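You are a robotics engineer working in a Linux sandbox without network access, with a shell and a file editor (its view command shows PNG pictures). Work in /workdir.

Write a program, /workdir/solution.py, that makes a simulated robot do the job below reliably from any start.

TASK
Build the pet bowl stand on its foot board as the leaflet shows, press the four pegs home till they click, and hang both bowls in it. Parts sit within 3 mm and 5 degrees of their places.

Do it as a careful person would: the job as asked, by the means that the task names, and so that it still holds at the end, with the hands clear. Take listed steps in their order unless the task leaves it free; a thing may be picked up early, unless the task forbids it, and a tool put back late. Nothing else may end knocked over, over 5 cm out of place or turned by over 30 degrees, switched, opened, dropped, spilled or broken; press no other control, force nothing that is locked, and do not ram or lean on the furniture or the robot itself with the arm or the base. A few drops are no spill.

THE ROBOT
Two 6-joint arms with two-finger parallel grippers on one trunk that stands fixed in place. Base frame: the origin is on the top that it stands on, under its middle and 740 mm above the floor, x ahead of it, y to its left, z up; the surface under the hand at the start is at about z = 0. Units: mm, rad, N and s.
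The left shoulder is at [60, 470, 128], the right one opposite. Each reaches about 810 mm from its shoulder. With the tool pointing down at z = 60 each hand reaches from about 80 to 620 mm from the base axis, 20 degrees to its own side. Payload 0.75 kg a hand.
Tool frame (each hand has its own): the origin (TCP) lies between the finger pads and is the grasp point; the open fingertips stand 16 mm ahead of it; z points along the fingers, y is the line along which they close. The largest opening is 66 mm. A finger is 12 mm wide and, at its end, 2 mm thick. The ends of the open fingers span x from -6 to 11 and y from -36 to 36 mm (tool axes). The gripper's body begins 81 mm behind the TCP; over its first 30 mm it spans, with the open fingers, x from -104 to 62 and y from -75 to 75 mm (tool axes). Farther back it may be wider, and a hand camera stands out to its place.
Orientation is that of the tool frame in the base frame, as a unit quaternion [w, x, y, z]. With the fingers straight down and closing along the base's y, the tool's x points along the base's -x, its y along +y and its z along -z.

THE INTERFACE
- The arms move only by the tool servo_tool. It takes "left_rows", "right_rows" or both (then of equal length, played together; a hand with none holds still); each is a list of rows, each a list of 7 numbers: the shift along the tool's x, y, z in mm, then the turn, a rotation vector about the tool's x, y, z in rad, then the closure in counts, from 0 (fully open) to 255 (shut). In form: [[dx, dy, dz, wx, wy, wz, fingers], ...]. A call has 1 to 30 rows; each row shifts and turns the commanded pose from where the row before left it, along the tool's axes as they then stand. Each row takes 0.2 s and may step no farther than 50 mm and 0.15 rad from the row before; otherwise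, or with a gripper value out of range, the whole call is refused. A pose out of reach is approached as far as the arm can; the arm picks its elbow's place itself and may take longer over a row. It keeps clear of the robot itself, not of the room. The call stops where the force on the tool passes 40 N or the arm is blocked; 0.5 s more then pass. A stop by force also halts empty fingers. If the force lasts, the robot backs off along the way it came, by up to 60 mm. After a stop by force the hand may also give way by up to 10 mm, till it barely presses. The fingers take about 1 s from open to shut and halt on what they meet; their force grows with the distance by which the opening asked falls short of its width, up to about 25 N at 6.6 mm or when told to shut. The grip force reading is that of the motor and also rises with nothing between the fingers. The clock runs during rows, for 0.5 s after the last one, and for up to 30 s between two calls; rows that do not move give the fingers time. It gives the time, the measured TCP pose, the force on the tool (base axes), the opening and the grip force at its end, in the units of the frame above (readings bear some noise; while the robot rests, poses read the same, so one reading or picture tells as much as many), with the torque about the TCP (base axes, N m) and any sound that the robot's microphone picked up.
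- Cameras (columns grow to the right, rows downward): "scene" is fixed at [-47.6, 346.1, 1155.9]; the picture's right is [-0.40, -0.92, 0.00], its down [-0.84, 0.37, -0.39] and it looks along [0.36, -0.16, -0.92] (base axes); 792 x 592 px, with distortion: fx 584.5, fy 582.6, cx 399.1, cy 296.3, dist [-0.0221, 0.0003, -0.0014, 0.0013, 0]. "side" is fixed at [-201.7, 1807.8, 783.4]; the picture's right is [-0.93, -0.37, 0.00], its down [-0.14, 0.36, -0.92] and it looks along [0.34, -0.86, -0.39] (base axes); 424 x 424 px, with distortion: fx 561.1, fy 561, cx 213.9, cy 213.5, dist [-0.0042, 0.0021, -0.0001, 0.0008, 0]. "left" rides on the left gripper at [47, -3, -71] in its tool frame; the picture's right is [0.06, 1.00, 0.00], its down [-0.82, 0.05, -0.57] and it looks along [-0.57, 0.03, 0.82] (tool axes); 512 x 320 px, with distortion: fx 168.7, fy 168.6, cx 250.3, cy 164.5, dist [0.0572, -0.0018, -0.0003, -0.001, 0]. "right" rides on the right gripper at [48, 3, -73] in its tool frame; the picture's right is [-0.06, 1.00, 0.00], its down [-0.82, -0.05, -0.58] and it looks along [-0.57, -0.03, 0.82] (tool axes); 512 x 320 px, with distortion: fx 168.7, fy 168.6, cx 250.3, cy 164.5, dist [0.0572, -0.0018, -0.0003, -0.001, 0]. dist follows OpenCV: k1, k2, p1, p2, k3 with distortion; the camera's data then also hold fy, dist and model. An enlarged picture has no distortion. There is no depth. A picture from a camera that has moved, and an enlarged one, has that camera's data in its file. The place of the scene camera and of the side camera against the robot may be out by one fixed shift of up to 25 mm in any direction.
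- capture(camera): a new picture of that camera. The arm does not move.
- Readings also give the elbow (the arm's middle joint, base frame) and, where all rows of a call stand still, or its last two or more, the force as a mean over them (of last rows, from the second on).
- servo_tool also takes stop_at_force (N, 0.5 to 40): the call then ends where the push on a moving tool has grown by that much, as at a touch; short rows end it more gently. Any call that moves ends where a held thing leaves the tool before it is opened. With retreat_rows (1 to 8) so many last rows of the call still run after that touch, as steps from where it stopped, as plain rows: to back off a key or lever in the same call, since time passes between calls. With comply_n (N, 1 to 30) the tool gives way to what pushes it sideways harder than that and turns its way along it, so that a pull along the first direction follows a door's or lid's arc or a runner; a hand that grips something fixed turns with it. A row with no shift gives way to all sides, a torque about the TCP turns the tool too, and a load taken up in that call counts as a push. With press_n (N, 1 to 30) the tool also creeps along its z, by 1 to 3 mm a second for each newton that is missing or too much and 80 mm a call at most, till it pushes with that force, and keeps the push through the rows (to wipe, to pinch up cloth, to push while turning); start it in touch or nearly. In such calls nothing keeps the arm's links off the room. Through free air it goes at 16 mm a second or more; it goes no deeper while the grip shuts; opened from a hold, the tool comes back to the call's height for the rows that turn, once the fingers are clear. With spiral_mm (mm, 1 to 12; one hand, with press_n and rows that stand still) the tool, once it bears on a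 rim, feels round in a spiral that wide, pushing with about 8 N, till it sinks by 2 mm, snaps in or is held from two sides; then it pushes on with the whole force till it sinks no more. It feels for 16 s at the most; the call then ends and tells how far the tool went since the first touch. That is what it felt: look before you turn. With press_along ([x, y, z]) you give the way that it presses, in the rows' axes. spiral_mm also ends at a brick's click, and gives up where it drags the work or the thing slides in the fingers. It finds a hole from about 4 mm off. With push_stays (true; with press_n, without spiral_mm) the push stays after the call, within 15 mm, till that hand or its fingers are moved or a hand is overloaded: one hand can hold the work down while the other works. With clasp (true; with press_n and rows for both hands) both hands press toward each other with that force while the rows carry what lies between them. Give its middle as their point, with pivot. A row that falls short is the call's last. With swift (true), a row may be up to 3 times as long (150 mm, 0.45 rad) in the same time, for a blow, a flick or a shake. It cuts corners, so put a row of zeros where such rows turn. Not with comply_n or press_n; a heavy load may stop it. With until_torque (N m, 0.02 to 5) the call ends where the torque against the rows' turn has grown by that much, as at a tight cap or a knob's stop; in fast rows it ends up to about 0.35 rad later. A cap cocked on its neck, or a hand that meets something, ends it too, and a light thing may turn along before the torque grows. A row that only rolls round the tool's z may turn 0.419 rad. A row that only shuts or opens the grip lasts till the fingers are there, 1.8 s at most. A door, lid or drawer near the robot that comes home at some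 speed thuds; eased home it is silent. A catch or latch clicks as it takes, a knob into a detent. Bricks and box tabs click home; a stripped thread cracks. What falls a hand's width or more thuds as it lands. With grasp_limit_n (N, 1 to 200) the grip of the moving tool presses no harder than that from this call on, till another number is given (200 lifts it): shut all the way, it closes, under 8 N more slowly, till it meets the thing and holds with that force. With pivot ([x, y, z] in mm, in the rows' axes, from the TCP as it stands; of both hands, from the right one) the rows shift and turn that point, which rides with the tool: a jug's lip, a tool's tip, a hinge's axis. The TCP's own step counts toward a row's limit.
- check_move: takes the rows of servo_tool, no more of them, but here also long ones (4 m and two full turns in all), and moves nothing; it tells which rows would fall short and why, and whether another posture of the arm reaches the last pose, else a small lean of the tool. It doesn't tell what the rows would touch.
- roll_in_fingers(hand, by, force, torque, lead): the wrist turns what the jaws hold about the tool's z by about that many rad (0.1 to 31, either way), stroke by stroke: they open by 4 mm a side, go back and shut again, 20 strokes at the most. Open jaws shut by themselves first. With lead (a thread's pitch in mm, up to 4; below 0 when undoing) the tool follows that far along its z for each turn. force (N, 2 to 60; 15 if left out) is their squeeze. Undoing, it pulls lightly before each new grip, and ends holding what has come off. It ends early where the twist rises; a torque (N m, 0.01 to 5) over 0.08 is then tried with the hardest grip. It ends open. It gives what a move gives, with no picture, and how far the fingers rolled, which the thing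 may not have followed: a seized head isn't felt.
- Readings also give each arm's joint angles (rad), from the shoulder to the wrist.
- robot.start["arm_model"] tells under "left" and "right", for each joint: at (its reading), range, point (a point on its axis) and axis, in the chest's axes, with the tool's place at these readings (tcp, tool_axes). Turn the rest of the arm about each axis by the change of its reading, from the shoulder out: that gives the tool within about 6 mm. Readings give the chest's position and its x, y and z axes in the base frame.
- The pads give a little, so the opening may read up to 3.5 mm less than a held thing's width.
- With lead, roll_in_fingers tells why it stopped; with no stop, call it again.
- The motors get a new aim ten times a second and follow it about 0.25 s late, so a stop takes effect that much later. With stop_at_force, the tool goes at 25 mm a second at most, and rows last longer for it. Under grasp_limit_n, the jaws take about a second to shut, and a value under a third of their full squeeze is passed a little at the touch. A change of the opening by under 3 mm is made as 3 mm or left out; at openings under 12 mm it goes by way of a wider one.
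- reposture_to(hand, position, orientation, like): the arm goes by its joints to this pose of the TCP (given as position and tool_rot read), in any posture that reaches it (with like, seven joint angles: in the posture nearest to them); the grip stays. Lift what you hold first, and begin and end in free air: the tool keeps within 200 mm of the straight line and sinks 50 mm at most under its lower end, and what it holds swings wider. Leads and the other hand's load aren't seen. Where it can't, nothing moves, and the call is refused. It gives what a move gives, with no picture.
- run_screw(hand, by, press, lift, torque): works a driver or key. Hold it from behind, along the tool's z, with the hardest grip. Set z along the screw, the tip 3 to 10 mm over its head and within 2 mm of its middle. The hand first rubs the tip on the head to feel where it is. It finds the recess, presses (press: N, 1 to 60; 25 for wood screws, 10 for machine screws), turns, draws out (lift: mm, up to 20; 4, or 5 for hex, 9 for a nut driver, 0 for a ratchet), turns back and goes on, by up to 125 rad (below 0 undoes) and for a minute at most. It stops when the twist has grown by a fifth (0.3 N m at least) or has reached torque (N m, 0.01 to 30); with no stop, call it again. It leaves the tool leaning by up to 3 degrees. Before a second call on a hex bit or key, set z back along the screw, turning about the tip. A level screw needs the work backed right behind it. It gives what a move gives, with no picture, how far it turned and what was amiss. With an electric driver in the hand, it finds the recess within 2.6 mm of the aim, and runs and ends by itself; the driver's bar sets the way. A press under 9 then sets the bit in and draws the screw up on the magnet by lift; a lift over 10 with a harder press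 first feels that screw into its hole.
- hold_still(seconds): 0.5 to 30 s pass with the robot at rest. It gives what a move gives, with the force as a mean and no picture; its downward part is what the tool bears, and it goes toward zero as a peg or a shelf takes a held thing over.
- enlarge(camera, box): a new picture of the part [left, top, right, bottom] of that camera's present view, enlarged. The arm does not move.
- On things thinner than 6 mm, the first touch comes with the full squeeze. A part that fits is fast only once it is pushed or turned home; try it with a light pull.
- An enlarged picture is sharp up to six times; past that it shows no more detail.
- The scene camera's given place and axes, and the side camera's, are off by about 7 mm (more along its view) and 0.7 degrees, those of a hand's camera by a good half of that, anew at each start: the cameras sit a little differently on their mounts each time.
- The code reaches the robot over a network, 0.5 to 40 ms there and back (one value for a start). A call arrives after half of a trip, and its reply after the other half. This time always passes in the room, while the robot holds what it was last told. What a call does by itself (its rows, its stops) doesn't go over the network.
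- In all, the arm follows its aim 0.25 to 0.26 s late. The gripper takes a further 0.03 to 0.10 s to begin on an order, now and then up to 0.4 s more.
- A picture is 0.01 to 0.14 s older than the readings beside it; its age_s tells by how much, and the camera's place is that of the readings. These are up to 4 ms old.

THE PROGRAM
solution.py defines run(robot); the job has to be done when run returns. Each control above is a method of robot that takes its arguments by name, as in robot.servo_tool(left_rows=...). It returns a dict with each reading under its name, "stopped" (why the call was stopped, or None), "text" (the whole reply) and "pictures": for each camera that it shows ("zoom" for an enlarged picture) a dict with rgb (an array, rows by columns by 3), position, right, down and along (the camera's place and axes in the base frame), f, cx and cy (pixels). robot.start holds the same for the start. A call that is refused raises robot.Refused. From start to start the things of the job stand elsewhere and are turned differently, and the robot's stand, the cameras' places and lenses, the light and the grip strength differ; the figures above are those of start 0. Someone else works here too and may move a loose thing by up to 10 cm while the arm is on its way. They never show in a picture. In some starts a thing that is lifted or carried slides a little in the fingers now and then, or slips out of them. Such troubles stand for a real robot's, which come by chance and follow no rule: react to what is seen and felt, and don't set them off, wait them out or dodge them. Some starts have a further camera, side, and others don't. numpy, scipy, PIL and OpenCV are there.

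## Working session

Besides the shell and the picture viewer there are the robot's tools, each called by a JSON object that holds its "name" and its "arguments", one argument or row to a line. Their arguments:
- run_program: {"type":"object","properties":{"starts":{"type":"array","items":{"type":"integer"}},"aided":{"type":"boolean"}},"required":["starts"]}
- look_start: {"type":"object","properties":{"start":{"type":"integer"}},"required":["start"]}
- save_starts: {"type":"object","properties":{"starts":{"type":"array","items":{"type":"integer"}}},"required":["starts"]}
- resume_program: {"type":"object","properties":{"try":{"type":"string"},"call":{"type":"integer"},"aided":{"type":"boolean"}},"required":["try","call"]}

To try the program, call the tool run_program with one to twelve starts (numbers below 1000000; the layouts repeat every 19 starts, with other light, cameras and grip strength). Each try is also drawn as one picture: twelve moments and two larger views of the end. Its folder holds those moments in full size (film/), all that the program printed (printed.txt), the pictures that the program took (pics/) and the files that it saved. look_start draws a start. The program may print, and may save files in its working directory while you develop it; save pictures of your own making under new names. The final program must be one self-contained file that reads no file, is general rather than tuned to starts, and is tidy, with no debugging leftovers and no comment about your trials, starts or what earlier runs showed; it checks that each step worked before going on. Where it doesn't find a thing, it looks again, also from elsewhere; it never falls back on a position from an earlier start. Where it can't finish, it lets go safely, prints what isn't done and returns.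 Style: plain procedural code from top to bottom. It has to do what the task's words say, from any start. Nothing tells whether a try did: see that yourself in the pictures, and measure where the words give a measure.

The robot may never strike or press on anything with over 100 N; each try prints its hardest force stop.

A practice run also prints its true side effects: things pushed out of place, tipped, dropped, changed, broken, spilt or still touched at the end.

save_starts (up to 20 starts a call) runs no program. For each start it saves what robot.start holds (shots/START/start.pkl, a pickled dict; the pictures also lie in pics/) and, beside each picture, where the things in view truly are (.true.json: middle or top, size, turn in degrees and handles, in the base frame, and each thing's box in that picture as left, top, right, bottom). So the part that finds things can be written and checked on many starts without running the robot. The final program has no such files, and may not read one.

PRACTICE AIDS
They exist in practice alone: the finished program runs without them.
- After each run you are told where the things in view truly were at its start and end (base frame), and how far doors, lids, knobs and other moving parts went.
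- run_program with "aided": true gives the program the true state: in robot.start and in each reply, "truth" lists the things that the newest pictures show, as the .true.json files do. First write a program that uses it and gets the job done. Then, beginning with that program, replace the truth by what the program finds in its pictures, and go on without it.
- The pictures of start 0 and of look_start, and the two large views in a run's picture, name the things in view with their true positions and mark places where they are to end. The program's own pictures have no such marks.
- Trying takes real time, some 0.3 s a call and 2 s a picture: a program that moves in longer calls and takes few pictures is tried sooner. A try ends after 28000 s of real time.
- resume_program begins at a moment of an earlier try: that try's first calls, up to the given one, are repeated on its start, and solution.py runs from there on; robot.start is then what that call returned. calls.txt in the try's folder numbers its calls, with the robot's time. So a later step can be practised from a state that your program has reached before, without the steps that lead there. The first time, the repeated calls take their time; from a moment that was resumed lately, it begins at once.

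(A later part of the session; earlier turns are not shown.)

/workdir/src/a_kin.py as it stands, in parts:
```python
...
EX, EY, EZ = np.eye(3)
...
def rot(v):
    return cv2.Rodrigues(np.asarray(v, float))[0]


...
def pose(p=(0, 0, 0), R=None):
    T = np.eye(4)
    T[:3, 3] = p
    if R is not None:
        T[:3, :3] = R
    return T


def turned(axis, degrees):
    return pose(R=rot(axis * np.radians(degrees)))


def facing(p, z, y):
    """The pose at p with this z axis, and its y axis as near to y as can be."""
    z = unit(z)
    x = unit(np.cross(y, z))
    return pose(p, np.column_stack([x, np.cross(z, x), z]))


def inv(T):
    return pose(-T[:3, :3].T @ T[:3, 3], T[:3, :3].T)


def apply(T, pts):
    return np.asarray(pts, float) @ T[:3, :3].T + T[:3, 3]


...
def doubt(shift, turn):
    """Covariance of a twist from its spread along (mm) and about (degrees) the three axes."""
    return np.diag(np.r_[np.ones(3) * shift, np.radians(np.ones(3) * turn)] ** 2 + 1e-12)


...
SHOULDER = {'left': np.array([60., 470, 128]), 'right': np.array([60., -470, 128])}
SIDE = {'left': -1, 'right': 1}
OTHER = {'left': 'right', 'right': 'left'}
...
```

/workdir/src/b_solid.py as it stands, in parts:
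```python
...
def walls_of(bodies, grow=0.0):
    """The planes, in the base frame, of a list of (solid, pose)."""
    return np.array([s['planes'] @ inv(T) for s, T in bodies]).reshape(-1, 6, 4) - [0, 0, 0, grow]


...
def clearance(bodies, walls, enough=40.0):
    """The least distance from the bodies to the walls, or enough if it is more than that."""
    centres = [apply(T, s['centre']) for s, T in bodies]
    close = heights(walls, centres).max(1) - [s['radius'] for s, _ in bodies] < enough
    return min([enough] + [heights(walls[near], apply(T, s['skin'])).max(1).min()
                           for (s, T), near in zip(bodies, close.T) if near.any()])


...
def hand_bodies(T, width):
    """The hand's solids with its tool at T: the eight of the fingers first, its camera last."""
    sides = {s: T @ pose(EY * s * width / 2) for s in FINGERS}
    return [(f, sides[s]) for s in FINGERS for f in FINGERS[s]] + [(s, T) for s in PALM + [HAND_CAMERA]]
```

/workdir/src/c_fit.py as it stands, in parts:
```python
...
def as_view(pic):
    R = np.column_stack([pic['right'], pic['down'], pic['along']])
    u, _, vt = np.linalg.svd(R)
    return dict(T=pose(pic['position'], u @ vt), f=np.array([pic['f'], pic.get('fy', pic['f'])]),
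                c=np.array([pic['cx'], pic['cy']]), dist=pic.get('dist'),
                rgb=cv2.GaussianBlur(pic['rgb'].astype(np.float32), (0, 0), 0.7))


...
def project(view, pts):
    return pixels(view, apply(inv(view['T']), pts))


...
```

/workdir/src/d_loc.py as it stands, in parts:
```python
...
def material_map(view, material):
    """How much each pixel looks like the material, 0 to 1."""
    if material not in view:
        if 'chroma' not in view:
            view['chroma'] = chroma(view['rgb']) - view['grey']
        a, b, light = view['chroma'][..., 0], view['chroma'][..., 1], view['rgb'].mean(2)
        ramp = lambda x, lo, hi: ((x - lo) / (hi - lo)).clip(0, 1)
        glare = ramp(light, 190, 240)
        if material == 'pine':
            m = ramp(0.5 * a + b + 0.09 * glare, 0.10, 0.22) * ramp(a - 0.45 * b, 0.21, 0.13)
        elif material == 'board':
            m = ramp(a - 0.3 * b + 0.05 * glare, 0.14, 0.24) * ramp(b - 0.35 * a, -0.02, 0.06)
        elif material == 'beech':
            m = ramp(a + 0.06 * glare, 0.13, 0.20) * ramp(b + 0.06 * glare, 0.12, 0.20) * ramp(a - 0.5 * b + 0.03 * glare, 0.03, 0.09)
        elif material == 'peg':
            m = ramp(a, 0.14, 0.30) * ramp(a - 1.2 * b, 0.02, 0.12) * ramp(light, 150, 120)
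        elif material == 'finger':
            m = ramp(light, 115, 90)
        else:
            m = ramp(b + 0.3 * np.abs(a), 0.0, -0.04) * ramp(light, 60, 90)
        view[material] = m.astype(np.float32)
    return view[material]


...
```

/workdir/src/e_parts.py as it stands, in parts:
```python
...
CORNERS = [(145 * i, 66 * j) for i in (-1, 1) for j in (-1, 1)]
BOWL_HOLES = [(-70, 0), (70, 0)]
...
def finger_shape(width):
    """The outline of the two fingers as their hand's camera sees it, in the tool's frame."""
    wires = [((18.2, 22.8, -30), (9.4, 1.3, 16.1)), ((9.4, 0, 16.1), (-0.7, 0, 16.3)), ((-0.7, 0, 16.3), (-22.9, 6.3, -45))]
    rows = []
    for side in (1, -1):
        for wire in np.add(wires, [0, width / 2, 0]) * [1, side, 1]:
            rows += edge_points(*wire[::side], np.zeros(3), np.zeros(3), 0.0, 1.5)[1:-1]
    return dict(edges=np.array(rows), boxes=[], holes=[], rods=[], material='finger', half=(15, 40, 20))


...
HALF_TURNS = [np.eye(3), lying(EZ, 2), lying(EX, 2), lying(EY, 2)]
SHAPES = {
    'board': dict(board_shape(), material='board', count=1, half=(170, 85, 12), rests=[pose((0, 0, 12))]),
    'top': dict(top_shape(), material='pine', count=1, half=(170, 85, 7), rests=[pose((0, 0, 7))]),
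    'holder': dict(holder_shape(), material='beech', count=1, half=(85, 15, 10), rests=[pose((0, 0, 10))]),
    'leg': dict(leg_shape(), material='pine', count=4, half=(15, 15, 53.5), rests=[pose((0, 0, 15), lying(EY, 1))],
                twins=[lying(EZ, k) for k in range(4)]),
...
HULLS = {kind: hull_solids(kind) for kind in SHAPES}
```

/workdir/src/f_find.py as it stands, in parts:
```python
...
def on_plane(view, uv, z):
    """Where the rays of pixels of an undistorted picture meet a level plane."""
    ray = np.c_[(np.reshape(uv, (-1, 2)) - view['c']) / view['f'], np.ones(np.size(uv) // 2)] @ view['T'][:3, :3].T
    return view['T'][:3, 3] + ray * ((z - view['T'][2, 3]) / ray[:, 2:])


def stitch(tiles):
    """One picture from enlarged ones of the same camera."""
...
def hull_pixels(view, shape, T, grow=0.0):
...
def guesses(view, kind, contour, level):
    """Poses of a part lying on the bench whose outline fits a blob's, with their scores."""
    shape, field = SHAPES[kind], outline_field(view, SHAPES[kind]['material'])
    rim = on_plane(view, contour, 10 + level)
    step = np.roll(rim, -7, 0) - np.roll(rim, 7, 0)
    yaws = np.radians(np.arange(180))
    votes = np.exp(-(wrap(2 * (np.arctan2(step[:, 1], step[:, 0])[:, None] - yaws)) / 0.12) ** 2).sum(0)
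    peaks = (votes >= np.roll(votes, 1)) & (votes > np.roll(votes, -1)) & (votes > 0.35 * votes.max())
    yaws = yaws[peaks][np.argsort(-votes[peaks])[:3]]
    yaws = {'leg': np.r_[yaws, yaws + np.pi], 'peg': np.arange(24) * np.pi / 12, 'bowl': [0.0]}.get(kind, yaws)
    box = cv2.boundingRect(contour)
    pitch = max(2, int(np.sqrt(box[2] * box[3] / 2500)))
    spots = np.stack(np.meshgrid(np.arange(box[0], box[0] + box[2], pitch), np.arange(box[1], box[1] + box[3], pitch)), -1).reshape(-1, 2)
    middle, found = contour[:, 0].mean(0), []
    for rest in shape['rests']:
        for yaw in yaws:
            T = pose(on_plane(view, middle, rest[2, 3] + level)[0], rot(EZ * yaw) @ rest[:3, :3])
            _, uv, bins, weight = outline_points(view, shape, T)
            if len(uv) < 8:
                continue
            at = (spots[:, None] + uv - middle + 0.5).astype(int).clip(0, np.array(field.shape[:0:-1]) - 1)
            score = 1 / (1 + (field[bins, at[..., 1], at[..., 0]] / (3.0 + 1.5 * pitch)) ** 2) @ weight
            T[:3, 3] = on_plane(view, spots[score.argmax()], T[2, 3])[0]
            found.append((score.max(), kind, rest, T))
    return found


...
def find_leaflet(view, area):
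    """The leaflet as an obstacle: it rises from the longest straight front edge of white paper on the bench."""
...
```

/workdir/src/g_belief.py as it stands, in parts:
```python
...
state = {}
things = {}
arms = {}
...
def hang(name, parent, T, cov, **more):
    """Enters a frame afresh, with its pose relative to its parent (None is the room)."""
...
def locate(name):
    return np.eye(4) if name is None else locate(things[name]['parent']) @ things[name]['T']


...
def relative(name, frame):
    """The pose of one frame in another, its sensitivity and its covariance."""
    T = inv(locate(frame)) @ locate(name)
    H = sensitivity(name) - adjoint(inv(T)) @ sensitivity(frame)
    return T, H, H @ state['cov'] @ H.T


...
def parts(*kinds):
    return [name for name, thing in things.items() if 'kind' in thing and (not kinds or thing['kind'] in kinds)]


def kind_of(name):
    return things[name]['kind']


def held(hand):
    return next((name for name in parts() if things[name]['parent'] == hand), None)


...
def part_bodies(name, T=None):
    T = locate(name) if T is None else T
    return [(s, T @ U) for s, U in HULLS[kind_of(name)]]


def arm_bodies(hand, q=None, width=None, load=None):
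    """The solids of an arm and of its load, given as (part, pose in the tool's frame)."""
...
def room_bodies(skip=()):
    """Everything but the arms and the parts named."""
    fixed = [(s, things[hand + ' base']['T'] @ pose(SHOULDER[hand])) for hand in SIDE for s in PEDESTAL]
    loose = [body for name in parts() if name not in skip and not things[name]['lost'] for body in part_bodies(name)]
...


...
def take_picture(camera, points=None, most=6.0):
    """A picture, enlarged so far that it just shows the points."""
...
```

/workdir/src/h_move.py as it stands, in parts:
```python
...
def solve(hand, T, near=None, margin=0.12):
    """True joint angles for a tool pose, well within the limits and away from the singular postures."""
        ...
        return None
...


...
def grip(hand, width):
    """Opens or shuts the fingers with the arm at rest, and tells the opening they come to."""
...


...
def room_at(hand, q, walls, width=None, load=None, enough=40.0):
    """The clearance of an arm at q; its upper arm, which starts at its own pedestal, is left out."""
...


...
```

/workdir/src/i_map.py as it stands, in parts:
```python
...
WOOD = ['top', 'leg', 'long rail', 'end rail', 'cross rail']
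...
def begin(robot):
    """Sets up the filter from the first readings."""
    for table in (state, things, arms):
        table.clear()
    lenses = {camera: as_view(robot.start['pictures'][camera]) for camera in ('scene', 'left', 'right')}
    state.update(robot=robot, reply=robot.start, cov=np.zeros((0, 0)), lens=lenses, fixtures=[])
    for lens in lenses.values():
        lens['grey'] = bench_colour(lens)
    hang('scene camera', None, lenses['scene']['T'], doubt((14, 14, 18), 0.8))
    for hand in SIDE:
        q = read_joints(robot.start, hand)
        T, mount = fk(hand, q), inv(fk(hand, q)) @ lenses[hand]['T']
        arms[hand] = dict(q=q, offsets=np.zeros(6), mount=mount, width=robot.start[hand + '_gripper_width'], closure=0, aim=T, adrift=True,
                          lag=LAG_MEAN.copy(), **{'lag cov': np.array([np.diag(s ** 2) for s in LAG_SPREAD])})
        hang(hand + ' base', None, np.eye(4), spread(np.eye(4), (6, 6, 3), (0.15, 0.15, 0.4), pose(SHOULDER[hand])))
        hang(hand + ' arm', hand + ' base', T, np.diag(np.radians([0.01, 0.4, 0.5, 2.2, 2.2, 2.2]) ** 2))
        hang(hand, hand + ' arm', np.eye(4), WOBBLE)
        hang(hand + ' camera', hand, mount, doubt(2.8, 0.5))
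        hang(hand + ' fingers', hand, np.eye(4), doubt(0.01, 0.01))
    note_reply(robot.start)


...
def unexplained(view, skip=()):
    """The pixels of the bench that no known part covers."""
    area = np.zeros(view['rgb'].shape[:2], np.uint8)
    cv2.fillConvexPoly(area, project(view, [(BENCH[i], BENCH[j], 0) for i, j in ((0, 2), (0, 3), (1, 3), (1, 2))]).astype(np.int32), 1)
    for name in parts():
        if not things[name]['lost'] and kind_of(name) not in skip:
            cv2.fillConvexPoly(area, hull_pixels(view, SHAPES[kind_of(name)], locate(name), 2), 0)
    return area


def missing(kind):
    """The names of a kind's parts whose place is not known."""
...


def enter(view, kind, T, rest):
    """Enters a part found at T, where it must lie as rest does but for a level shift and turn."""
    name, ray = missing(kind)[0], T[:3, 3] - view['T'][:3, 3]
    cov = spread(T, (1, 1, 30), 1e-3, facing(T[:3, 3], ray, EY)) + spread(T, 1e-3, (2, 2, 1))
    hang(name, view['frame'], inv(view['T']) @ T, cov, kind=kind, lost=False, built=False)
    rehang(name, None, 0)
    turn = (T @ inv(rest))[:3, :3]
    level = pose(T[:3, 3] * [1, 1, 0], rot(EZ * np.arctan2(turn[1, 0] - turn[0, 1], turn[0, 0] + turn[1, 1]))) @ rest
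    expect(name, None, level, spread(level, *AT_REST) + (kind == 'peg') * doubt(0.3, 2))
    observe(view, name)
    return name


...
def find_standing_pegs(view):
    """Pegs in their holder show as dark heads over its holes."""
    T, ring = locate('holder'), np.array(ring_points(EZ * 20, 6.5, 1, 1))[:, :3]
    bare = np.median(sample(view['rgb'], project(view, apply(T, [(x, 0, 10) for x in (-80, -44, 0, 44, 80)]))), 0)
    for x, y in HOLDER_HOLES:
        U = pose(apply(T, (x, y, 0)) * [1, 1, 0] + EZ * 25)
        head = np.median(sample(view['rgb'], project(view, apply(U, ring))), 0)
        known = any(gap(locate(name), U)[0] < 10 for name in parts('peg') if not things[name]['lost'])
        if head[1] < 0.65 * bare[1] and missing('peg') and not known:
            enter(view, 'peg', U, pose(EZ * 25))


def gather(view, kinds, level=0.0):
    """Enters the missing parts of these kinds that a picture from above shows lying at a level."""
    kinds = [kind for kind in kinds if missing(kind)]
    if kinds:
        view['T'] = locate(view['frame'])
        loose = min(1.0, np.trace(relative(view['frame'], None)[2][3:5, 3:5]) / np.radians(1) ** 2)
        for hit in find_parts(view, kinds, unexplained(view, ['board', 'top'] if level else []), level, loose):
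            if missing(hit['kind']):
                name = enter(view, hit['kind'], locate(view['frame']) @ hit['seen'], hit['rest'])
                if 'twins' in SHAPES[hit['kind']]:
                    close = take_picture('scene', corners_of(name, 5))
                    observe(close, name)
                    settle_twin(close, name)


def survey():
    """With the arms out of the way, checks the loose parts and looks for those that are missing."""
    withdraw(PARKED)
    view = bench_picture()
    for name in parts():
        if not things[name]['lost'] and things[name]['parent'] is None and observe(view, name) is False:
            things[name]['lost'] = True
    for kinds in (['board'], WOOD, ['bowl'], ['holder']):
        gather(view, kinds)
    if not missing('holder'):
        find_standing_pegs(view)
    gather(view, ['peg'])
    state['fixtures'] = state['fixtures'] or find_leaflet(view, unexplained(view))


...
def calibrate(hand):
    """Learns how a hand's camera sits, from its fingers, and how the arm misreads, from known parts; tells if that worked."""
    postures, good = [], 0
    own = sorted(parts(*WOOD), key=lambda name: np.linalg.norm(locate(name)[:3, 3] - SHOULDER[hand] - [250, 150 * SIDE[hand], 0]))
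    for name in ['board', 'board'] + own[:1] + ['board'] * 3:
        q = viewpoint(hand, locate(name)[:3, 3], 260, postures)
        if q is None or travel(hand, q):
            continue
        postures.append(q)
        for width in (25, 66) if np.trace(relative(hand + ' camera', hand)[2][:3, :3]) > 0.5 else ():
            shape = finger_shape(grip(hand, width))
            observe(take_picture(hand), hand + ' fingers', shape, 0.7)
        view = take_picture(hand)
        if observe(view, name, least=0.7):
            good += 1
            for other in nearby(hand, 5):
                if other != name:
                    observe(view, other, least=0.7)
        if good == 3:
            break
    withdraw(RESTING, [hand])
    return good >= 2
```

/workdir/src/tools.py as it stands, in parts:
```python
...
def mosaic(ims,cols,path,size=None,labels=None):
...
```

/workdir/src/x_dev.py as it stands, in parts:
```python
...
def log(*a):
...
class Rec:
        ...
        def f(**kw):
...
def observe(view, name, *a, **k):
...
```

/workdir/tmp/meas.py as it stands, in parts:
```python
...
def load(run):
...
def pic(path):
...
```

```bash
cd /workdir && python3 - <<'EOF'
import re
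def sub(path,a,b,n=1):
    s=open(path).read(); assert s.count(a)>=1,(path,a); open(path,'w').write(s.replace(a,b) if n==0 else s.replace(a,b,n))
sub('src/f_find.py',"""    middle, found = contour[:, 0].mean(0), []
""","""    hull, middle, found = cv2.convexHull(contour), contour[:, 0].mean(0), []
    spots = spots[[cv2.pointPolygonTest(hull, (int(u), int(v)), True) > -pitch for u, v in spots]]
""")
sub('src/i_map.py',"""    name, ray = missing(kind)[0], T[:3, 3] - view['T'][:3, 3]
""","""    name, camera = missing(kind)[0], locate(view['frame'])
""")
sub('src/i_map.py',"facing(T[:3, 3], ray, EY))","facing(T[:3, 3], T[:3, 3] - camera[:3, 3], EY))")
sub('src/i_map.py',"hang(name, view['frame'], inv(view['T']) @ T, cov,","hang(name, view['frame'], inv(camera) @ T, cov,")
sub('src/i_map.py',"for kinds in (['board'], WOOD, ['bowl'], ['holder']):","for kinds in (['board'], ['holder'], WOOD, ['bowl']):")
sub('src/i_map.py',"""    T, ring = locate('holder'),""","""    view['T'] = locate(view['frame'])
    T, ring = locate('holder'),""")
sub('src/i_map.py',"""            cv2.fillConvexPoly(area, hull_pixels(view, SHAPES[kind_of(name)], locate(name), 2), 0)
    return area""","""            cv2.fillConvexPoly(area, hull_pixels(view, SHAPES[kind_of(name)], locate(name), 2), 0)
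    for body, T in state['fixtures']:
        cv2.fillConvexPoly(area, cv2.convexHull(project(view, apply(T, body['skin'])).clip(-1e4, 1e4).astype(np.int32)), 0)
    return area""")
sub('src/i_map.py',"mount, doubt(2.8, 0.5))","mount, doubt((3.2, 3.2, 5.5), 0.5))")
sub('src/d_loc.py',"""        elif material == 'finger':
            m = ramp(light, 115, 90)
""","""        elif material == 'finger':
            ratio = np.log((view['rgb'] + 12) / (view['open'] + 12))
            m = ramp(np.abs(ratio - np.median(ratio[:len(ratio) // 3], (0, 1))).max(2), 0.05, 0.18)
""")
sub('src/e_parts.py',"wires = [((18.2, 22.8, -30), (9.4, 1.3, 16.1)),","wires = [((14.2, 13.1, -9.3), (9.4, 1.3, 16.1)),")
sub('src/i_map.py',"""        for width in (25, 66) if np.trace(relative(hand + ' camera', hand)[2][:3, :3]) > 0.5 else ():
            shape = finger_shape(grip(hand, width))
            observe(take_picture(hand), hand + ' fingers', shape, 0.7)
        view = take_picture(hand)
""","""        view = take_picture(hand)
        if np.trace(relative(hand + ' camera', hand)[2][:3, :3]) > 0.5:
            for width in (14, 34):
                shape = finger_shape(grip(hand, width))
                observe(dict(take_picture(hand), open=view['rgb']), hand + ' fingers', shape, 0.75)
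            grip(hand, 66)
""")
EOF
cat > tmp/sub.py <<'EOF'
def sub(path,a,b,n=1):
    s=open(path).read(); assert s.count(a)>=1,(path,a); open(path,'w').write(s.replace(a,b) if n==0 else s.replace(a,b,n))
EOF
python3 -c "
import json; d=json.load(open('/workdir/shots/9/pics/000_scene.true.json')); print(d['things'][:3] if isinstance(d['things'],list) else list(d['things'].items())[:3])
import pickle; c=pickle.load(open('/workdir/runs/012_start9/calls.pkl','rb')); print(c[0][2].keys()); print(c[5][2].get('truth'))"
```

```text
[{'name': 'foot board', 'centre': [169.0, 216.0, 12.0], 'size': [340.0, 170.0, 24.0], 'yaw': 15.0, 'tilt': 0, 'foot_top_z': [0.0, 24.0], 'box': [357, 260, 495, 386]}, {'name': 'stand leg', 'centre': [177.0, -307.0, 15.0], 'size': [30.0, 30.0, 107.0], 'yaw': -151.0, 'tilt': 90, 'foot_top_z': [0.0, 30.0], 'box': [352, 110, 382, 150]}, {'name': 'stand leg', 'centre': [263.0, -301.0, 15.0], 'size': [30.0, 30.0, 107.0], 'yaw': -170.0, 'tilt': 90, 'foot_top_z': [0.0, 30.0], 'box': [328, 118, 345, 161]}]
dict_keys(['stopped', 'text', 't', 'left_position', 'left_tool_rot', 'left_contact_force', 'left_moment', 'left_gripper_width', 'left_grip_force', 'left_joint angles', 'left_elbow', 'right_position', 'right_tool_rot', 'right_contact_force', 'right_moment', 'right_gripper_width', 'right_grip_force', 'right_joint angles', 'right_elbow', 'chest position', 'chest axes', 'truth', 'pictures'])
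[{'name': 'foot board', 'centre': [169.0, 216.0, 12.0], 'size': [340.0, 170.0, 24.0], 'yaw': 15.0, 'tilt': 0, 'foot_top_z': [0.0, 24.0]}, {'name': 'stand leg', 'centre': [177.0, -307.0, 15.0], 'size': [30.0, 30.0, 107.0], 'yaw': -151.0, 'tilt': 90, 'foot_top_z': [0.0, 30.0]}, {'name': 'stand leg', 'centre': [263.0, -301.0, 15.0], 'size': [30.0, 30.0, 107.0], 'yaw': -170.0, 'tilt': 90, 'foot_top_z': [0.0, 30.0]}, {'name': 'stand leg', 'centre': [312.0, -254.0, 15.0], 'size': [30.0, 30.0, 107.0], 'yaw': -170.0, 'tilt': 90, 'foot_top_z': [0.0, 30.0]}, {'name': 'stand leg', 'centre': [369.0, -286.0, 15.0], 'size': [30.0, 30.0, 107.0], 'yaw': -178.0, 'tilt': 90, 'foot_top_z': [0.0, 30.0]}, {'name': 'long rail', 'centre': [407.0, 188.0, 14.0], 'size': [273.0, 14.0, 28.0], 'yaw': -89.0, 'tilt': 0, 'foot_top_z': [0.0, 28.0]}, {'name': 'end rail', 'centre': [402.0, 565.0, 14.0], 'size': [115.0, 14.0, 28.0], 'yaw': -175.0, 'tilt': 0, 'foot_top_z': [0.0, 28.0]}, {'name': 'long rail', 'centre': [448.0, 189.0, 14.0], 'size': [273.0, 14.0, 28.0], 'yaw': -89.0, 'tilt': 0, 'foot_top_z': [0.0, 28.0]}, {'name': 'end rail', 'centre': [382.0, 646.0, 14.0], 'size': [115.0, 14.0, 28.0], 'yaw': 146.0, 'tilt': 0, 'foot_top_z': [0.0, 28.0]}, {'name': 'narrow cross rail', 'centre': [515.0, -256.0, 10.0], 'size': [127.0, 14.0, 20.0], 'yaw': 162.0, 'tilt': 0, 'foot_top_z': [0.0, 20.0]}, {'name': 'two-hole stand top', 'centre': [350.0, 448.0, 7.0], 'size': [340.0, 170.0, 14.0], 'yaw': -1.0, 'tilt': 0, 'foot_top_z': [0.0, 14.0]}, {'name': 'steel pet bowl', 'centre': [171.0, -85.0, 20.0], 'size': [127.0, 127.0, 41.0], 'yaw': -111.0, 'tilt': 0, 'foot_top_z': [0.0, 41.0]}, {'name': 'steel pet bowl', 'centre': [410.0, -116.0, 20.0], 'size': [127.0, 127.0, 41.0], 'yaw': -89.0, 'tilt': 0, 'foot_top_z': [0.0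, 41.0]}, {'name': 'dark peg', 'centre': [500.0, 253.0, 25.0], 'size': [18.0, 18.0, 42.0], 'yaw': -93.0, 'tilt': 0, 'foot_top_z': [4.0, 46.0]}, {'name': 'dark peg', 'centre': [498.0, 209.0, 25.0], 'size': [18.0, 18.0, 42.0], 'yaw': -93.0, 'tilt': 0, 'foot_top_z': [4.0, 46.0]}, {'name': 'dark peg', 'centre': [380.0, -7.0, 7.0], 'size': [18.0, 18.0, 42.0], 'yaw': 144.0, 'tilt': 80, 'foot_top_z': [-7.0, 21.0]}]
```

```bash
cd /workdir && cat > src/j_plan.py <<'EOF'


# ---------------------------------------------------------------- where the parts belong, and how they can be held

def seat_table():
    """The seats in the leaflet's order: pose on the board, depth of the fit, and the points of earlier seats that take the part."""
    seats = []

    def add(kind, x, y, z, yaw, depth, mates):
        seats.append(dict(kind=kind, T=pose((x, y, z)) @ turned(EZ, yaw), depth=depth, mates=[(m, np.r_[p, z]) for m, p in mates]))

    add('board', 0, 0, 0, 0, 0, [])
    for (x, y), yaw in zip(CORNERS, (0, 270, 90, 180)):
        add('leg', x, y, 48.7, yaw, 16.8, [(0, (x - 20, y)), (0, (x + 20, y))])
    for y, yaw, legs in ((-66, 0, (1, 3)), (66, 180, (2, 4))):
        add('long rail', 0, y, 88.2, yaw, 28, zip(legs, [(-134, y), (134, y)]))
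    for x, legs in ((-145, (1, 2)), (145, (3, 4))):
        add('end rail', x, 0, 88.2, 90, 28, zip(legs, [(x, -55), (x, 55)]))
    add('cross rail', 0, 0, 92.2, 90, 20, [(5, (0, -61)), (6, (0, 61))])
    add('top', 0, 0, 109.2, 0, 0, enumerate(CORNERS, 1))
    for x, y in CORNERS:
        add('peg', x, y, 109.2, 0, 28, [(10, (x - 20, y)), (10, (x + 20, y))])
    for x, y in BOWL_HOLES:
        add('bowl', x, y, 97.5, 0, 39, [(10, (x - 20, y)), (10, (x + 20, y))])
    return seats


SEATS = seat_table()
PINCH = np.array([4.3, 0, 10])
SPINS = [rot(EZ * k * np.pi / 12) for k in range(24)]
ALIKE = {'end rail': HALF_TURNS, 'cross rail': HALF_TURNS, 'top': HALF_TURNS, 'peg': SPINS, 'bowl': SPINS}
LET_GO_ABOVE = {'bowl': 13}


def seat_pose(index):
    """Where a part has to go, given where the parts that take it really are."""
    seat, board = SEATS[index], locate('board')
    meant = np.array([p for _, p in seat['mates']])
    found = np.array([apply(inv(board) @ locate(state['seated'][m]) @ inv(SEATS[m]['T']), p) for m, p in seat['mates']])
    a, b = meant - meant.mean(0), found - found.mean(0)
    yaw = np.arctan2(np.cross(a, b)[:, 2].sum(), (a * b).sum())
    return board @ pose(found.mean(0), rot(EZ * yaw)) @ pose(-meant.mean(0)) @ seat['T']


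def pinches(point, inward, across, width, pitches, cost=0.0):
    """Tool poses in a part's frame that pinch a point from one side, at some pitches and either way round."""
    return [dict(T=facing(point, inward, way * across) @ turned(EY, pitch) @ pose(-PINCH), width=width, cost=cost)
            for way in (1, -1) for pitch in pitches]


def grasp_list(kind):
    fan, grasps = (0, -20, 20, -35, 35), []
    if kind == 'leg':
        for across in (EX, EY):
            grasps += pinches((0, 0, 20), -EZ, across, 30, (0, -20, 20, -35, 35, -50, 50))
            for way in (1, -1):
                grasps += pinches((0, 0, -17), way * np.cross(across, EZ), across, 30, fan)
    elif 'rail' in kind:
        height = SHAPES[kind]['half'][2]
        for x, cost in ((-18, 0), (18, 0), (-60, 0.5), (60, 0.5)) if kind == 'long rail' else ((0, 0), (-28, 0.4), (28, 0.4)):
            for way in (1, -1) if kind == 'long rail' else (1,):
                grasps += pinches((x, 0, way * (14 - height) / 2), -way * EZ, EY, 14, fan, cost)
                grasps += pinches((x, way * 3, 0), -way * EY, EZ, 2 * height, fan, cost)
    elif kind == 'top':
        grasps = pinches((0, 0, 2.5), -EZ, EX, 27.5, (0, -12, 12, -24, 24, -34, 34))
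    elif kind == 'peg':
        for pitch in (0, 20, 42, 60, 80, 100, 120):
            grasps += [dict(g, T=g['T'] @ pose(-1.5 * EZ)) for g in pinches((0, 0, 14), -EZ, EY, 18, (pitch, -pitch) if pitch else (0,))
                       if g['T'][1, 1] > 0]
    elif kind == 'bowl':
        grasps = pinches((58, 0, 15), -EZ, EX, 10, (0, -15, 15, -28, 28))
    hull = walls_of(HULLS[kind])
    return [g for g in grasps if clearance(hand_bodies(g['T'], 66)[8:], hull) > 6]


GRASPS = {kind: grasp_list(kind) for kind in SHAPES}


# ---------------------------------------------------------------- planning a part's way into its seat

STANDOFF = 65


def backed(T, distance):
    return T @ pose(-EZ * distance)


def raised(T, height):
    return pose(EZ * height) @ T


def tilt_of(T):
    return np.degrees(np.arccos(np.clip(-T[2, 2], -1, 1)))


def strain(q):
    """How awkward a posture is: stretched out, or with the wrist straight, folded or wrung."""
    return (3 * max(0, 0.95 - q[2]) + 2 * max(0, 0.7 - q[4]) + 3 * max(0, q[4] - 1.85)
            + 0.5 * max(0, abs(q[3]) - 0.8) + 0.2 * max(0, abs(q[5]) - 2))


def stances(hand, grasp, poses, lift, fuss):
    """The ways a hand can reach a part at one of these poses, back off and lift it, as (cost, pose's number, postures), best first."""
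    found = []
    for i, P in enumerate(poses):
        T = P @ grasp['T']
        q = solve(hand, T) if tilt_of(T) < 53 and abs(T[2, 1]) < 0.45 else None
        others = [] if q is None else [solve(hand, U, q, 0.07) for U in (backed(T, STANDOFF), raised(T, lift))]
        if others and all(o is not None and np.abs(o - q).max() < 0.8 for o in others):
            cost = grasp['cost'] + fuss * (tilt_of(T) / 45) ** 2 + 2 * T[2, 1] ** 2 + max(map(strain, [q] + others))
            found.append((cost, i, [q] + others))
    return sorted(found, key=lambda f: f[0])


def crowding(hand, grasp, postures, walls):
    """The widest opening for which there is room at the postures, and what the lack of room costs."""
    bodies = [arm_bodies(hand, q, 66) for q in postures]
    body = min(clearance(b[1:2] + b[10:], walls, 22) for b in bodies)
    for extra in (28, 18, 11) if body > 7 else ():
        opening = min(66, grasp['width'] + extra)
        fingers = arm_bodies(hand, postures[0], opening)[2:10]
        tips, sides = clearance(fingers, walls, 8), clearance([(s, raised(T, 5)) for s, T in fingers], walls, 8)
        if tips > 0.3 and sides > min(4, extra / 5):
            return opening, (22 - body) / 20 + (28 - extra) / 30
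    return None, np.inf


def best_stance(hand, grasp, poses, lift, fuss, walls):
    """The least costly stance for which there is room: (cost, pose's number, opening), or None."""
    best = None
    for cost, i, postures in stances(hand, grasp, poses, lift, fuss)[:12]:
        if best is None or cost < best[0]:
            opening, more = crowding(hand, grasp, postures, walls(i))
            if opening and (best is None or cost + more < best[0]):
                best = cost + more, i, opening
    return best


def meeting(name, giver, held_by, taken_by, walls):
    """The cost of passing a part from one hand to the other, and its pose for that."""
    G = {giver: held_by['T'], OTHER[giver]: taken_by['T']}
    wide = [min(66, g['width'] + 24) for g in (held_by, taken_by)]
    room = min(clearance(hand_bodies(backed(held_by['T'], a), wide[0] if a else held_by['width']),
                         walls_of(hand_bodies(backed(taken_by['T'], b), wide[1])), 18) for a, b in ((0, 0), (0, 30), (5, 0), (30, 0)))
    across, down = G['right'][:3, 2] - G['left'][:3, 2], G['right'][:3, 2] + G['left'][:3, 2]
    if room < 8 or np.linalg.norm(across) < 0.5:
        return np.inf, None
    middle = (G['left'][:3, 3] + G['right'][:3, 3]) / 2
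    centred, found = inv(facing(middle, -down + 1e-3 * G['left'][:3, 0], across)), []
    for x, y, z, pitch, roll in itertools.product((270, 350), (0, -70, 70), (220, 290), (0, -30, 25), (0, -20, 20)):
        M = pose((x, y, z)) @ turned(EY, pitch) @ turned(EX, roll) @ centred
        qs = [(hand, solve(hand, backed(M @ G[hand], d), None, 0.15)) for hand in SIDE for d in (0, STANDOFF)]
        if all(q is not None for _, q in qs) and all(np.abs(qs[k][1] - qs[k + 1][1]).max() < 0.8 for k in (0, 2)):
            found.append((sum(strain(q) for _, q in qs) / 2 + z / 1000 + abs(pitch) / 300 + abs(roll) / 200, M, qs))
    for cost, M, qs in sorted(found, key=lambda f: f[0])[:25]:
        apart = clearance(arm_bodies(*qs[0], 66)[:2], walls_of(arm_bodies(*qs[2], 66)))
        if apart > 30 and clearance(part_bodies(name, M), walls) > 30 and all(room_at(hand, q, walls, 66) > 30 for hand, q in qs):
            return 0.8 + cost + (18 - room) / 15, M
    return np.inf, None


def free_spots(name, walls):
    """Poses in which a part could be put down on the bench, well clear of the rest."""
    rng, rest, spots = np.random.default_rng(0), SHAPES[kind_of(name)]['rests'][0], []
    for x, y, yaw in rng.uniform((130, -330, 0), (520, 330, 360), (1500, 3)):
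        M = pose((x, y, 0)) @ turned(EZ, yaw) @ rest
        if len(spots) < 160 and clearance(part_bodies(name, M), walls[1:], 30) >= 30:
            spots.append(M)
    return spots


def plan(kind, seats):
    """The first step of the best way to bring some part of a kind into one of these seats, or None if there is no way."""
    grasps, alike = list(GRASPS[kind]), [pose(R=R) for R in ALIKE.get(kind, [np.eye(3)])]
    holder = next((hand for hand in SIDE if held(hand)), None)
    names = [held(holder)] if holder else [n for n in parts(kind) if not things[n]['lost'] and n not in state['seated'].values()]
    if not names:
        return None
    around = functools.cache(lambda name: walls_of(room_bodies([name])))
    room = around(names[0] if holder else None)
    nodes = list(itertools.product(SIDE, range(len(grasps))))
    shunned = lambda *key: state['mishaps'].get(key, 0)

    if holder:
        grasps.append(dict(T=inv(things[names[0]]['T']), width=arms[holder]['width'], cost=0))
        starts = {(holder, len(grasps) - 1): (0, None)}
    else:
        starts, lying_at = {}, [(name, S) for name in names for S in alike]
        poses = [locate(name) @ S for name, S in lying_at]
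        for hand, g in nodes:
            best = best_stance(hand, grasps[g], poses, 50, 0.4, lambda i: around(lying_at[i][0]))
            if best:
                name, S = lying_at[best[1]]
                starts[hand, g] = best[0] + shunned(name, hand, g), dict(do='pick', hand=hand, name=name, grasp=dict(grasps[g], T=S @ grasps[g]['T']),
                                                                         opening=best[2], blame=(name, hand, g))

    goals = [(index, S) for index in seats for S in alike]
    goal_poses = [raised(P, LET_GO_ABOVE.get(kind, 0)) @ S for P in map(seat_pose, seats) for S in alike]
    ends = {}
    for hand, g in nodes + list(starts) * bool(holder):
        best = best_stance(hand, grasps[g], goal_poses, SEATS[seats[0]]['depth'] + 30, 1.5, lambda i: room)
        if best:
            index, S = goals[best[1]]
            ends[hand, g] = best[0] + shunned(index, hand), dict(do='place', hand=hand, seat=index, turn=inv(S), opening=best[2], blame=(index, hand))

    spots = functools.cache(lambda: free_spots(names[0], room))

    @functools.cache
    def on_bench(node):
        found = {}
        for cost, i, postures in stances(node[0], grasps[node[1]], [M @ S for M in spots() for S in alike], 50, 0.4):
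            found.setdefault(i // len(alike), (cost, i % len(alike), postures))
        return found

    @functools.cache
    def link(a, b):
        options = [(np.inf, None)]
        if a[0] != b[0] and kind in ('leg', 'long rail', 'end rail', 'cross rail'):
            for S in alike:
                taken_by = dict(grasps[b[1]], T=S @ grasps[b[1]]['T'])
                cost, M = meeting(names[0], a[0], grasps[a[1]], taken_by, room)
                options.append((cost, dict(do='pass', hand=a[0], at=M, grasp=taken_by, blame=(kind, b))))
        shared = sorted(on_bench(a).keys() & on_bench(b).keys(), key=lambda i: on_bench(a)[i][0] + on_bench(b)[i][0])
        for i in shared[:8]:
            fits = [crowding(n[0], grasps[n[1]], on_bench(n)[i][2], room) for n in (a, b)]
            if fits[0][0] and fits[1][0]:
                cost = 0.8 + sum(fit[1] + on_bench(n)[i][0] for fit, n in zip(fits, (a, b)))
                options.append((cost, dict(do='put down', hand=a[0], at=spots()[i] @ alike[on_bench(a)[i][1]], opening=fits[0][0], blame=(kind, b))))
                break
        cost, step = min(options, key=lambda option: option[0])
        return cost + shunned(kind, b), step

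    chains = [(starts[a][0] + ends[a][0], [a]) for a in starts if a in ends]
    chains += [(starts[a][0] + ends[b][0] + 1.0, [a, b]) for a in starts for b in ends if a != b]
    best, tried = (np.inf, None), 0
    for relay in (False, True):
        if relay and best[1] is None:
            chains = [(starts[a][0] + ends[b][0] + grasps[m[1]]['cost'] + 2.0, [a, m, b]) for a in starts for b in ends for m in nodes]
        for bound, chain in sorted(chains, key=lambda c: c[0]):
            if bound >= best[0] or (best[1] and tried > 25):
                break
            tried += 1
            cost = starts[chain[0]][0] + ends[chain[-1]][0]
            for a, b in zip(chain, chain[1:]):
                cost += link(a, b)[0] if cost < best[0] else 0
            if cost < best[0]:
                best = cost, chain
    if best[1] is None:
        return None
    chain = best[1]
    return dict(starts[chain[0]][1] or (link(*chain[:2]) if len(chain) > 1 else ends[chain[0]])[1], cost=best[0], chain=chain)
EOF
cat > tmp/sim.py <<'EOF'
exec(open('tmp/meas.py').read())
KIND={'foot board':'board','stand leg':'leg','long rail':'long rail','end rail':'end rail','narrow cross rail':'cross rail','two-hole stand top':'top','steel pet bowl':'bowl','dark peg':'peg'}
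class Fake:
    def __init__(s,st): s.start=st
def world(k):
    """belief from the saved start picture by the program's own finder + truth"""
    st=pickle.load(open('shots/%d/start.pkl'%k,'rb')); begin(Fake(st)); state.update(seated={0:'board'},mishaps={})
    tr=json.load(open('shots/%d/pics/000_scene.true.json'%k))['things']
    return st,tr
EOF
python3 - <<'EOF'
import os; os.chdir('/workdir')
exec(open('tmp/sim.py').read())
print({k:len(v) for k,v in GRASPS.items()})
for k in range(19):
    st,tr=world(k)
    from collections import Counter
    print(k,dict(Counter(t['name'] for t in tr).most_common(40)) if k<2 else [sum(t['name']==n for t in tr) for n in KIND])
EOF
```

```text
{'board': 0, 'top': 14, 'holder': 0, 'leg': 68, 'long rail': 152, 'end rail': 60, 'cross rail': 60, 'peg': 13, 'bowl': 10}
0 {'stand leg': 4, 'dark peg': 3, 'long rail': 2, 'end rail': 2, 'steel pet bowl': 2, 'foot board': 1, 'narrow cross rail': 1, 'two-hole stand top': 1}
1 {'stand leg': 4, 'dark peg': 3, 'long rail': 2, 'end rail': 2, 'steel pet bowl': 2, 'foot board': 1, 'narrow cross rail': 1, 'two-hole stand top': 1}
2 [1, 4, 2, 2, 1, 1, 2, 3]
3 [1, 4, 2, 2, 1, 1, 2, 3]
4 [1, 4, 2, 2, 1, 1, 2, 3]
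5 [1, 4, 2, 2, 1, 1, 2, 3]
6 [1, 4, 2, 2, 1, 1, 2, 3]
7 [1, 4, 2, 2, 1, 1, 2, 3]
8 [1, 4, 2, 2, 1, 1, 2, 3]
9 [1, 4, 2, 2, 1, 1, 2, 3]
10 [1, 4, 2, 2, 1, 1, 2, 3]
11 [1, 4, 2, 2, 1, 1, 2, 3]
12 [1, 4, 2, 2, 1, 1, 2, 3]
13 [1, 4, 2, 2, 1, 1, 2, 3]
14 [1, 4, 2, 2, 1, 1, 2, 3]
15 [1, 4, 2, 2, 1, 1, 2, 3]
16 [1, 4, 2, 2, 1, 1, 2, 3]
17 [1, 4, 2, 2, 1, 1, 2, 3]
18 [1, 4, 2, 2, 1, 1, 2, 3]
```

```bash
cd /workdir && cat >> tmp/sim.py <<'EOF'
def fill(k):
    st,tr=world(k); rng=np.random.default_rng(k)
    for t in tr:
        kind=KIND[t['name']]; c=np.array(t['centre'])
        if t['tilt']>45:
            T=pose([c[0],c[1],0])@turned(EZ,t['yaw']-90)@SHAPES[kind]['rests'][0]
            if kind=='leg': T=T@turned(EZ,rng.choice([180,90]))
        else: T=pose(c)@turned(EZ,t['yaw'])
        hang(missing(kind)[0],None,T,doubt(1,1),kind=kind,lost=False,built=False)
    v=state['lens']['scene']; v['frame']='scene camera'
    state['fixtures']=find_leaflet(v,unexplained(v))
def play_plan(k,verbose=True):
    fill(k); out=[]; t0=time.time()
    for kind in ['leg','long rail','end rail','cross rail','top','peg','bowl']:
        while True:
            seats=[i for i,s in enumerate(SEATS) if s['kind']==kind and i not in state['seated']]
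            if not seats or (kind=='peg' and len(seats)==1): break
            t=time.time(); s=plan(kind,seats); dt=time.time()-t
            if s is None: out.append('NONE(%s)'%kind); 
            if s is None:
                h=next((h for h in SIDE if held(h)),None)
                n=held(h) if h else [n for n in parts(kind) if n not in state['seated'].values()][0]
                things[n].update(parent=None,T=seat_pose(seats[0])); state['seated'][seats[0]]=n; continue
            h=s['hand']; tag='(%.0fs)'%dt if dt>3 else ''
            if s['do']=='pick':
                out.append('|%s %s%.0f c%.1f%s'%(kind[:2],h[0].upper(),tilt_of(locate(s['name'])@s['grasp']['T']),s['cost'],tag))
                things[s['name']].update(parent=h,T=inv(s['grasp']['T'])); arms[h]['width']=s['grasp']['width']
            elif s['do']=='pass':
                n=held(h); things[n].update(parent=OTHER[h],T=inv(s['grasp']['T'])); arms[OTHER[h]]['width']=s['grasp']['width']; out.append('pass'+tag)
            elif s['do']=='put down':
                things[held(h)].update(parent=None,T=s['at']); out.append('put'+tag)
            else:
                n=held(h); P=seat_pose(s['seat']); out.append('>%s%.0f%s'%(h[0].upper(),tilt_of(P@inv(s['turn'])@inv(things[n]['T'])),tag))
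                things[n].update(parent=None,T=P); state['seated'][s['seat']]=n
            if len(out)>90: break
    print(k,len(state['fixtures']),' '.join(out),'%.0fs'%(time.time()-t0),flush=True)
if __name__=='__main__' and len(sys.argv)>1:
    for k in sys.argv[1:]: play_plan(int(k))
EOF
export OMP_NUM_THREADS=1 OPENBLAS_NUM_THREADS=1; (timeout 500 python3 tmp/sim.py 0 1 2 > tmp/o1.txt 2>&1 &  timeout 500 python3 tmp/sim.py 3 4 5 > tmp/o2.txt 2>&1; wait); cat tmp/o1.txt tmp/o2.txt
```

```text
0 1 |le R0 c1.0 pass >L0 |le R0 c1.1 pass >L0 |le R0 c1.1 pass >L0 |le R0 c1.1 pass >L0 |lo L0 c0.6 >L0 |lo L20 c0.8 >L20 |en L0 c0.0 >L0 |en L20 c0.4 >L20 |cr R20 c1.0 put |cr L0 c0.0 >L0 |to L0 c0.0 >L0 NONE(peg) NONE(peg) NONE(peg) |bo L0 c0.0 >L0 |bo R15 c0.9 put |bo L0 c0.0 >L0 11s
1 1 |le R0 c1.0 pass >L0 |le R0 c1.0 pass >L0 |le R0 c2.7 pass >L35 |le R0 c2.9 pass >L35 |lo R20 c1.0 put |lo R0 c0.0 >R0 |lo R20 c0.8 >R20 |en L0 c0.0 >L0 NONE(end rail) |cr R0 c0.0 >R0 |to L12 c0.5 >L12 |pe L20 c0.4 >L20 NONE(peg) NONE(peg) |bo R0 c0.0 >R0 |bo R0 c0.0 >R0 9s
2 1 |le R0 c1.0 pass >L0 |le R0 c1.1 pass >L0 |le R0 c1.4 pass >L20 |le R20 c2.1 pass >L35 |lo L20 c0.4 >L20 |lo R35 c3.7 pass >L0 |en L0 c0.0 >L0 |en L0 c3.4 pass >R0 |cr R20 c2.7 pass >L20 |to L0 c0.0 >L0 NONE(peg) NONE(peg) NONE(peg) |bo R0 c0.0 >R0 |bo R28 c2.6(5s) put |bo L15 c0.2 >L15 22s
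3 1 |le R0 c1.0 pass >L0 |le R0 c1.1 pass >L0 |le R0 c2.5 pass >L35 |le R35 c3.4 pass >L50 |lo R0 c1.5 >R0 |lo R20 c3.4 put |lo L20 c0.5 >L20 |en L0 c0.0 >L0 |en L0 c0.8 put |en R0 c0.0 >R0 |cr R20 c0.8 >R20 |to L12 c0.3 >L12 NONE(peg) NONE(peg) NONE(peg) |bo R0 c0.0 >R0 |bo R28 c1.1 >R28 10s
4 1 |le R0 c1.0 pass >L0 |le R0 c1.0 pass >L0 |le R20 c2.2 pass >L35 |le R0 c4.8 pass >L50 |lo L20 c0.4 >L20 |lo L35 c4.4 pass pass >L20 |en L0 c0.0 >L0 |en L20 c4.5 pass >R0 |cr R20 c0.4 >R20 |to L12 c0.5 >L12 NONE(peg) NONE(peg) NONE(peg) |bo R0 c0.0 >R0 |bo R15 c0.2 >R15 17s
5 1 |le R0 c1.0 pass >L0 |le R0 c1.1 pass >L0 |le R0 c2.0 pass >L20 |le R20 c2.1 pass >L35 |lo L0 c0.0 >L0 |lo L0 c0.7 >L0 |en L0 c0.0 >L0 |en L35 c3.5 >L35 |cr R35 c2.5 pass >L0 |to L0 c0.0 >L0 |pe L20 c0.5 >L20 NONE(peg) NONE(peg) |bo R15 c0.3 >R15 |bo R28 c1.3(7s) put |bo L28 c0.8 >L28 21s
```

```bash
cd /workdir && cat > tmp/t.py <<'EOF'
exec(open('tmp/sim.py').read().split("if __name__")[0])
np.set_printoptions(precision=1)
for k in range(19):
    fill(k); B=locate('board'); print(k,'board',B[:2,3],round(np.degrees(np.arctan2(B[1,0],B[0,0]))),'r L/R legs',[ '%d/%d'%tuple(np.linalg.norm((B@s['T'])[:2,3]-SHOULDER[h][:2]) for h in SIDE) for s in SEATS[1:5]],'pegs',[ '%d/%d'%tuple(np.linalg.norm(locate(n)[:2,3]-SHOULDER[h][:2]) for h in SIDE) for n in parts('peg')],[T[:2,3] for _,T in state['fixtures']])
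fill(0); n='peg 1'; walls=walls_of(room_bodies([n]))
print(locate(n))
for g in GRASPS['peg']:
    for h in SIDE:
        for c,i,qs in stances(h,g,[locate(n)@pose(R=R) for R in SPINS],50,.4)[:2]:
            b=arm_bodies(h,qs[0],40); print(h,round(tilt_of(g['T'])),i,round(c,2),clearance(b[2:10],walls).round(1),round(clearance(b[1:2]+b[10:],walls),1))
EOF
python3 tmp/t.py
```

```text
0 board [242. 259.] 8 r L/R legs ['300/645', '168/774', '421/761', '340/873'] pegs ['566/1108', '495/612', '632/640'] [array([599.6, 222. ])]
1 board [204. -27.] 96 r L/R legs ['672/379', '654/306', '396/625', '365/583'] pegs ['573/748', '584/936', '534/563'] [array([568.2,  10. ])]
2 board [287.  66.] -92 r L/R legs ['305/703', '396/741', '568/423', '621/483'] pegs ['433/787', '492/821', '540/842'] [array([590.3,  50. ])]
3 board [343.  19.] -89 r L/R legs ['374/668', '461/723', '636/407', '690/492'] pegs ['559/967', '881/562', '794/572'] [array([567.4, -14. ])]
4 board [283. -15.] 91 r L/R legs ['693/426', '650/347', '443/665', '374/618'] pegs ['581/805', '751/479', '944/540'] [array([589.6,  84. ])]
5 board [331. 104.] -88 r L/R legs ['299/743', '397/793', '554/475', '612/550'] pegs ['562/812', '698/601', '465/865'] [array([607.2, 120. ])]
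6 board [262. 124.] 93 r L/R legs ['559/529', '514/468', '326/786', '241/746'] pegs ['761/614', '511/893', '637/546'] [array([580.3, 136. ])]
7 board [158. 231.] 31 r L/R legs ['370/569', '264/685', '338/763', '216/853'] pegs ['348/896', '626/712', '505/1009'] [array([612.5, 220. ])]
8 board [335. 217.] -87 r L/R legs ['230/852', '349/899', '456/580', '526/647'] pegs ['538/712', '623/1135', '656/692'] [array([558., 194.])]
9 board [169. 216.] 15 r L/R legs ['355/584', '232/713', '386/711', '277/820'] pegs ['490/846', '509/808', '574/562'] [array([548.1, 166. ])]
10 board [318.  69.] -91 r L/R legs ['320/712', '415/756', '576/438', '634/507'] pegs ['559/806', '530/910', '522/842'] [array([607.2,  84. ])]
11 board [250.  32.] 174 r L/R legs ['516/649', '613/533', '361/585', '490/453'] pegs ['630/736', '583/806', '901/571'] [array([573.7, -52. ])]
12 board [338. 109.] -92 r L/R legs ['304/757', '411/801', '544/482', '610/548'] pegs ['723/624', '836/668', '916/640'] [array([621.3, 154. ])]
13 board [322.  14.] -91 r L/R legs ['368/660', '454/709', '630/391', '684/469'] pegs ['839/557', '565/799', '493/770'] [array([565.2,   8. ])]
14 board [316. 190.] -92 r L/R legs ['236/830', '354/866', '461/549', '531/602'] pegs ['397/951', '464/972', '830/508'] [array([582.7, 206. ])]
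15 board [196.  74.] -94 r L/R legs ['259/697', '332/716', '539/408', '577/438'] pegs ['536/569', '467/671', '927/662'] [array([594.2,  60. ])]
16 board [321. 114.] -95 r L/R legs ['292/763', '402/798', '527/481', '595/535'] pegs ['517/884', '698/599', '630/744'] [array([592.5, 122. ])]
17 board [285.  89.] -89 r L/R legs ['284/720', '371/761', '551/443', '601/508'] pegs ['521/973', '683/661', '695/492'] [array([607.,  78.])]
18 board [202. 110.] -70 r L/R legs ['248/694', '253/754', '534/440', '537/530'] pegs ['614/529', '528/601', '550/868'] [array([582.7, 114. ])]
[[  0.2   0.5   0.9 626. ]
 [ -0.1   0.9  -0.5 483. ]
 [ -1.    0.    0.2   7.6]
 [  0.    0.    0.    1. ]]
left 80 13 0.47 -28.4 -27.3
left 80 12 1.29 -20.1 -15.0
left 80 1 0.54 -32.1 -68.2
left 100 12 0.18 -9.1 7.6
left 100 11 0.33 -1.5 11.5
left 100 0 0.08 -11.0 -19.3
left 100 1 0.28 -15.9 -47.4
left 120 11 0.55 -2.1 3.7
left 120 12 0.69 3.1 1.4
left 120 23 0.54 -2.2 25.2
left 120 0 0.65 0.1 3.7
```

```bash
cd /workdir && cat > tmp/t.py <<'EOF'
exec(open('tmp/meas.py').read())
r='runs/012_start9/pics/'
v=stitch([as_view(pic(r+'%03d_zoom.png'%i)) for i in range(7,13)])
uv=np.array([(287,552),(369,937),(141,997),(50,533)],float)
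b=on_plane(v,uv[:2],13); print(b,np.linalg.norm(b[1]-b[0]))
for z in range(150,330,20):
    t=on_plane(v,uv[2:],z); print(z,t.round(),np.linalg.norm(t[1]-t[0]).round(),np.linalg.norm(t[1]-b[0]).round())
ims=[]
for k in (0,1,2,3,4,5,6,7,8,10,11,12):
    st=pickle.load(open('shots/%d/start.pkl'%k,'rb'))
    if 'side' in st['pictures']: ims.append(st['pictures']['side']['rgb'])
mosaic(ims[:6],3,'tmp/a.png',(530,530))
EOF
python3 tmp/t.py
```

```text
[[543.49 -37.44  13.  ]
 [547.2  375.92  13.  ]] 413.36765307666377
150 [[738. 375. 150.]
 [736. -76. 150.]] 452.0 239.0
170 [[731. 375. 170.]
 [729. -70. 170.]] 445.0 245.0
190 [[724. 374. 190.]
 [722. -64. 190.]] 438.0 253.0
210 [[717. 374. 210.]
 [715. -58. 210.]] 432.0 262.0
230 [[710. 374. 230.]
 [708. -52. 230.]] 425.0 273.0
250 [[703. 373. 250.]
 [701. -45. 250.]] 419.0 285.0
270 [[696. 373. 270.]
 [694. -39. 270.]] 412.0 298.0
290 [[689. 372. 290.]
 [687. -33. 290.]] 405.0 312.0
310 [[682. 372. 310.]
 [680. -27. 310.]] 399.0 327.0
```

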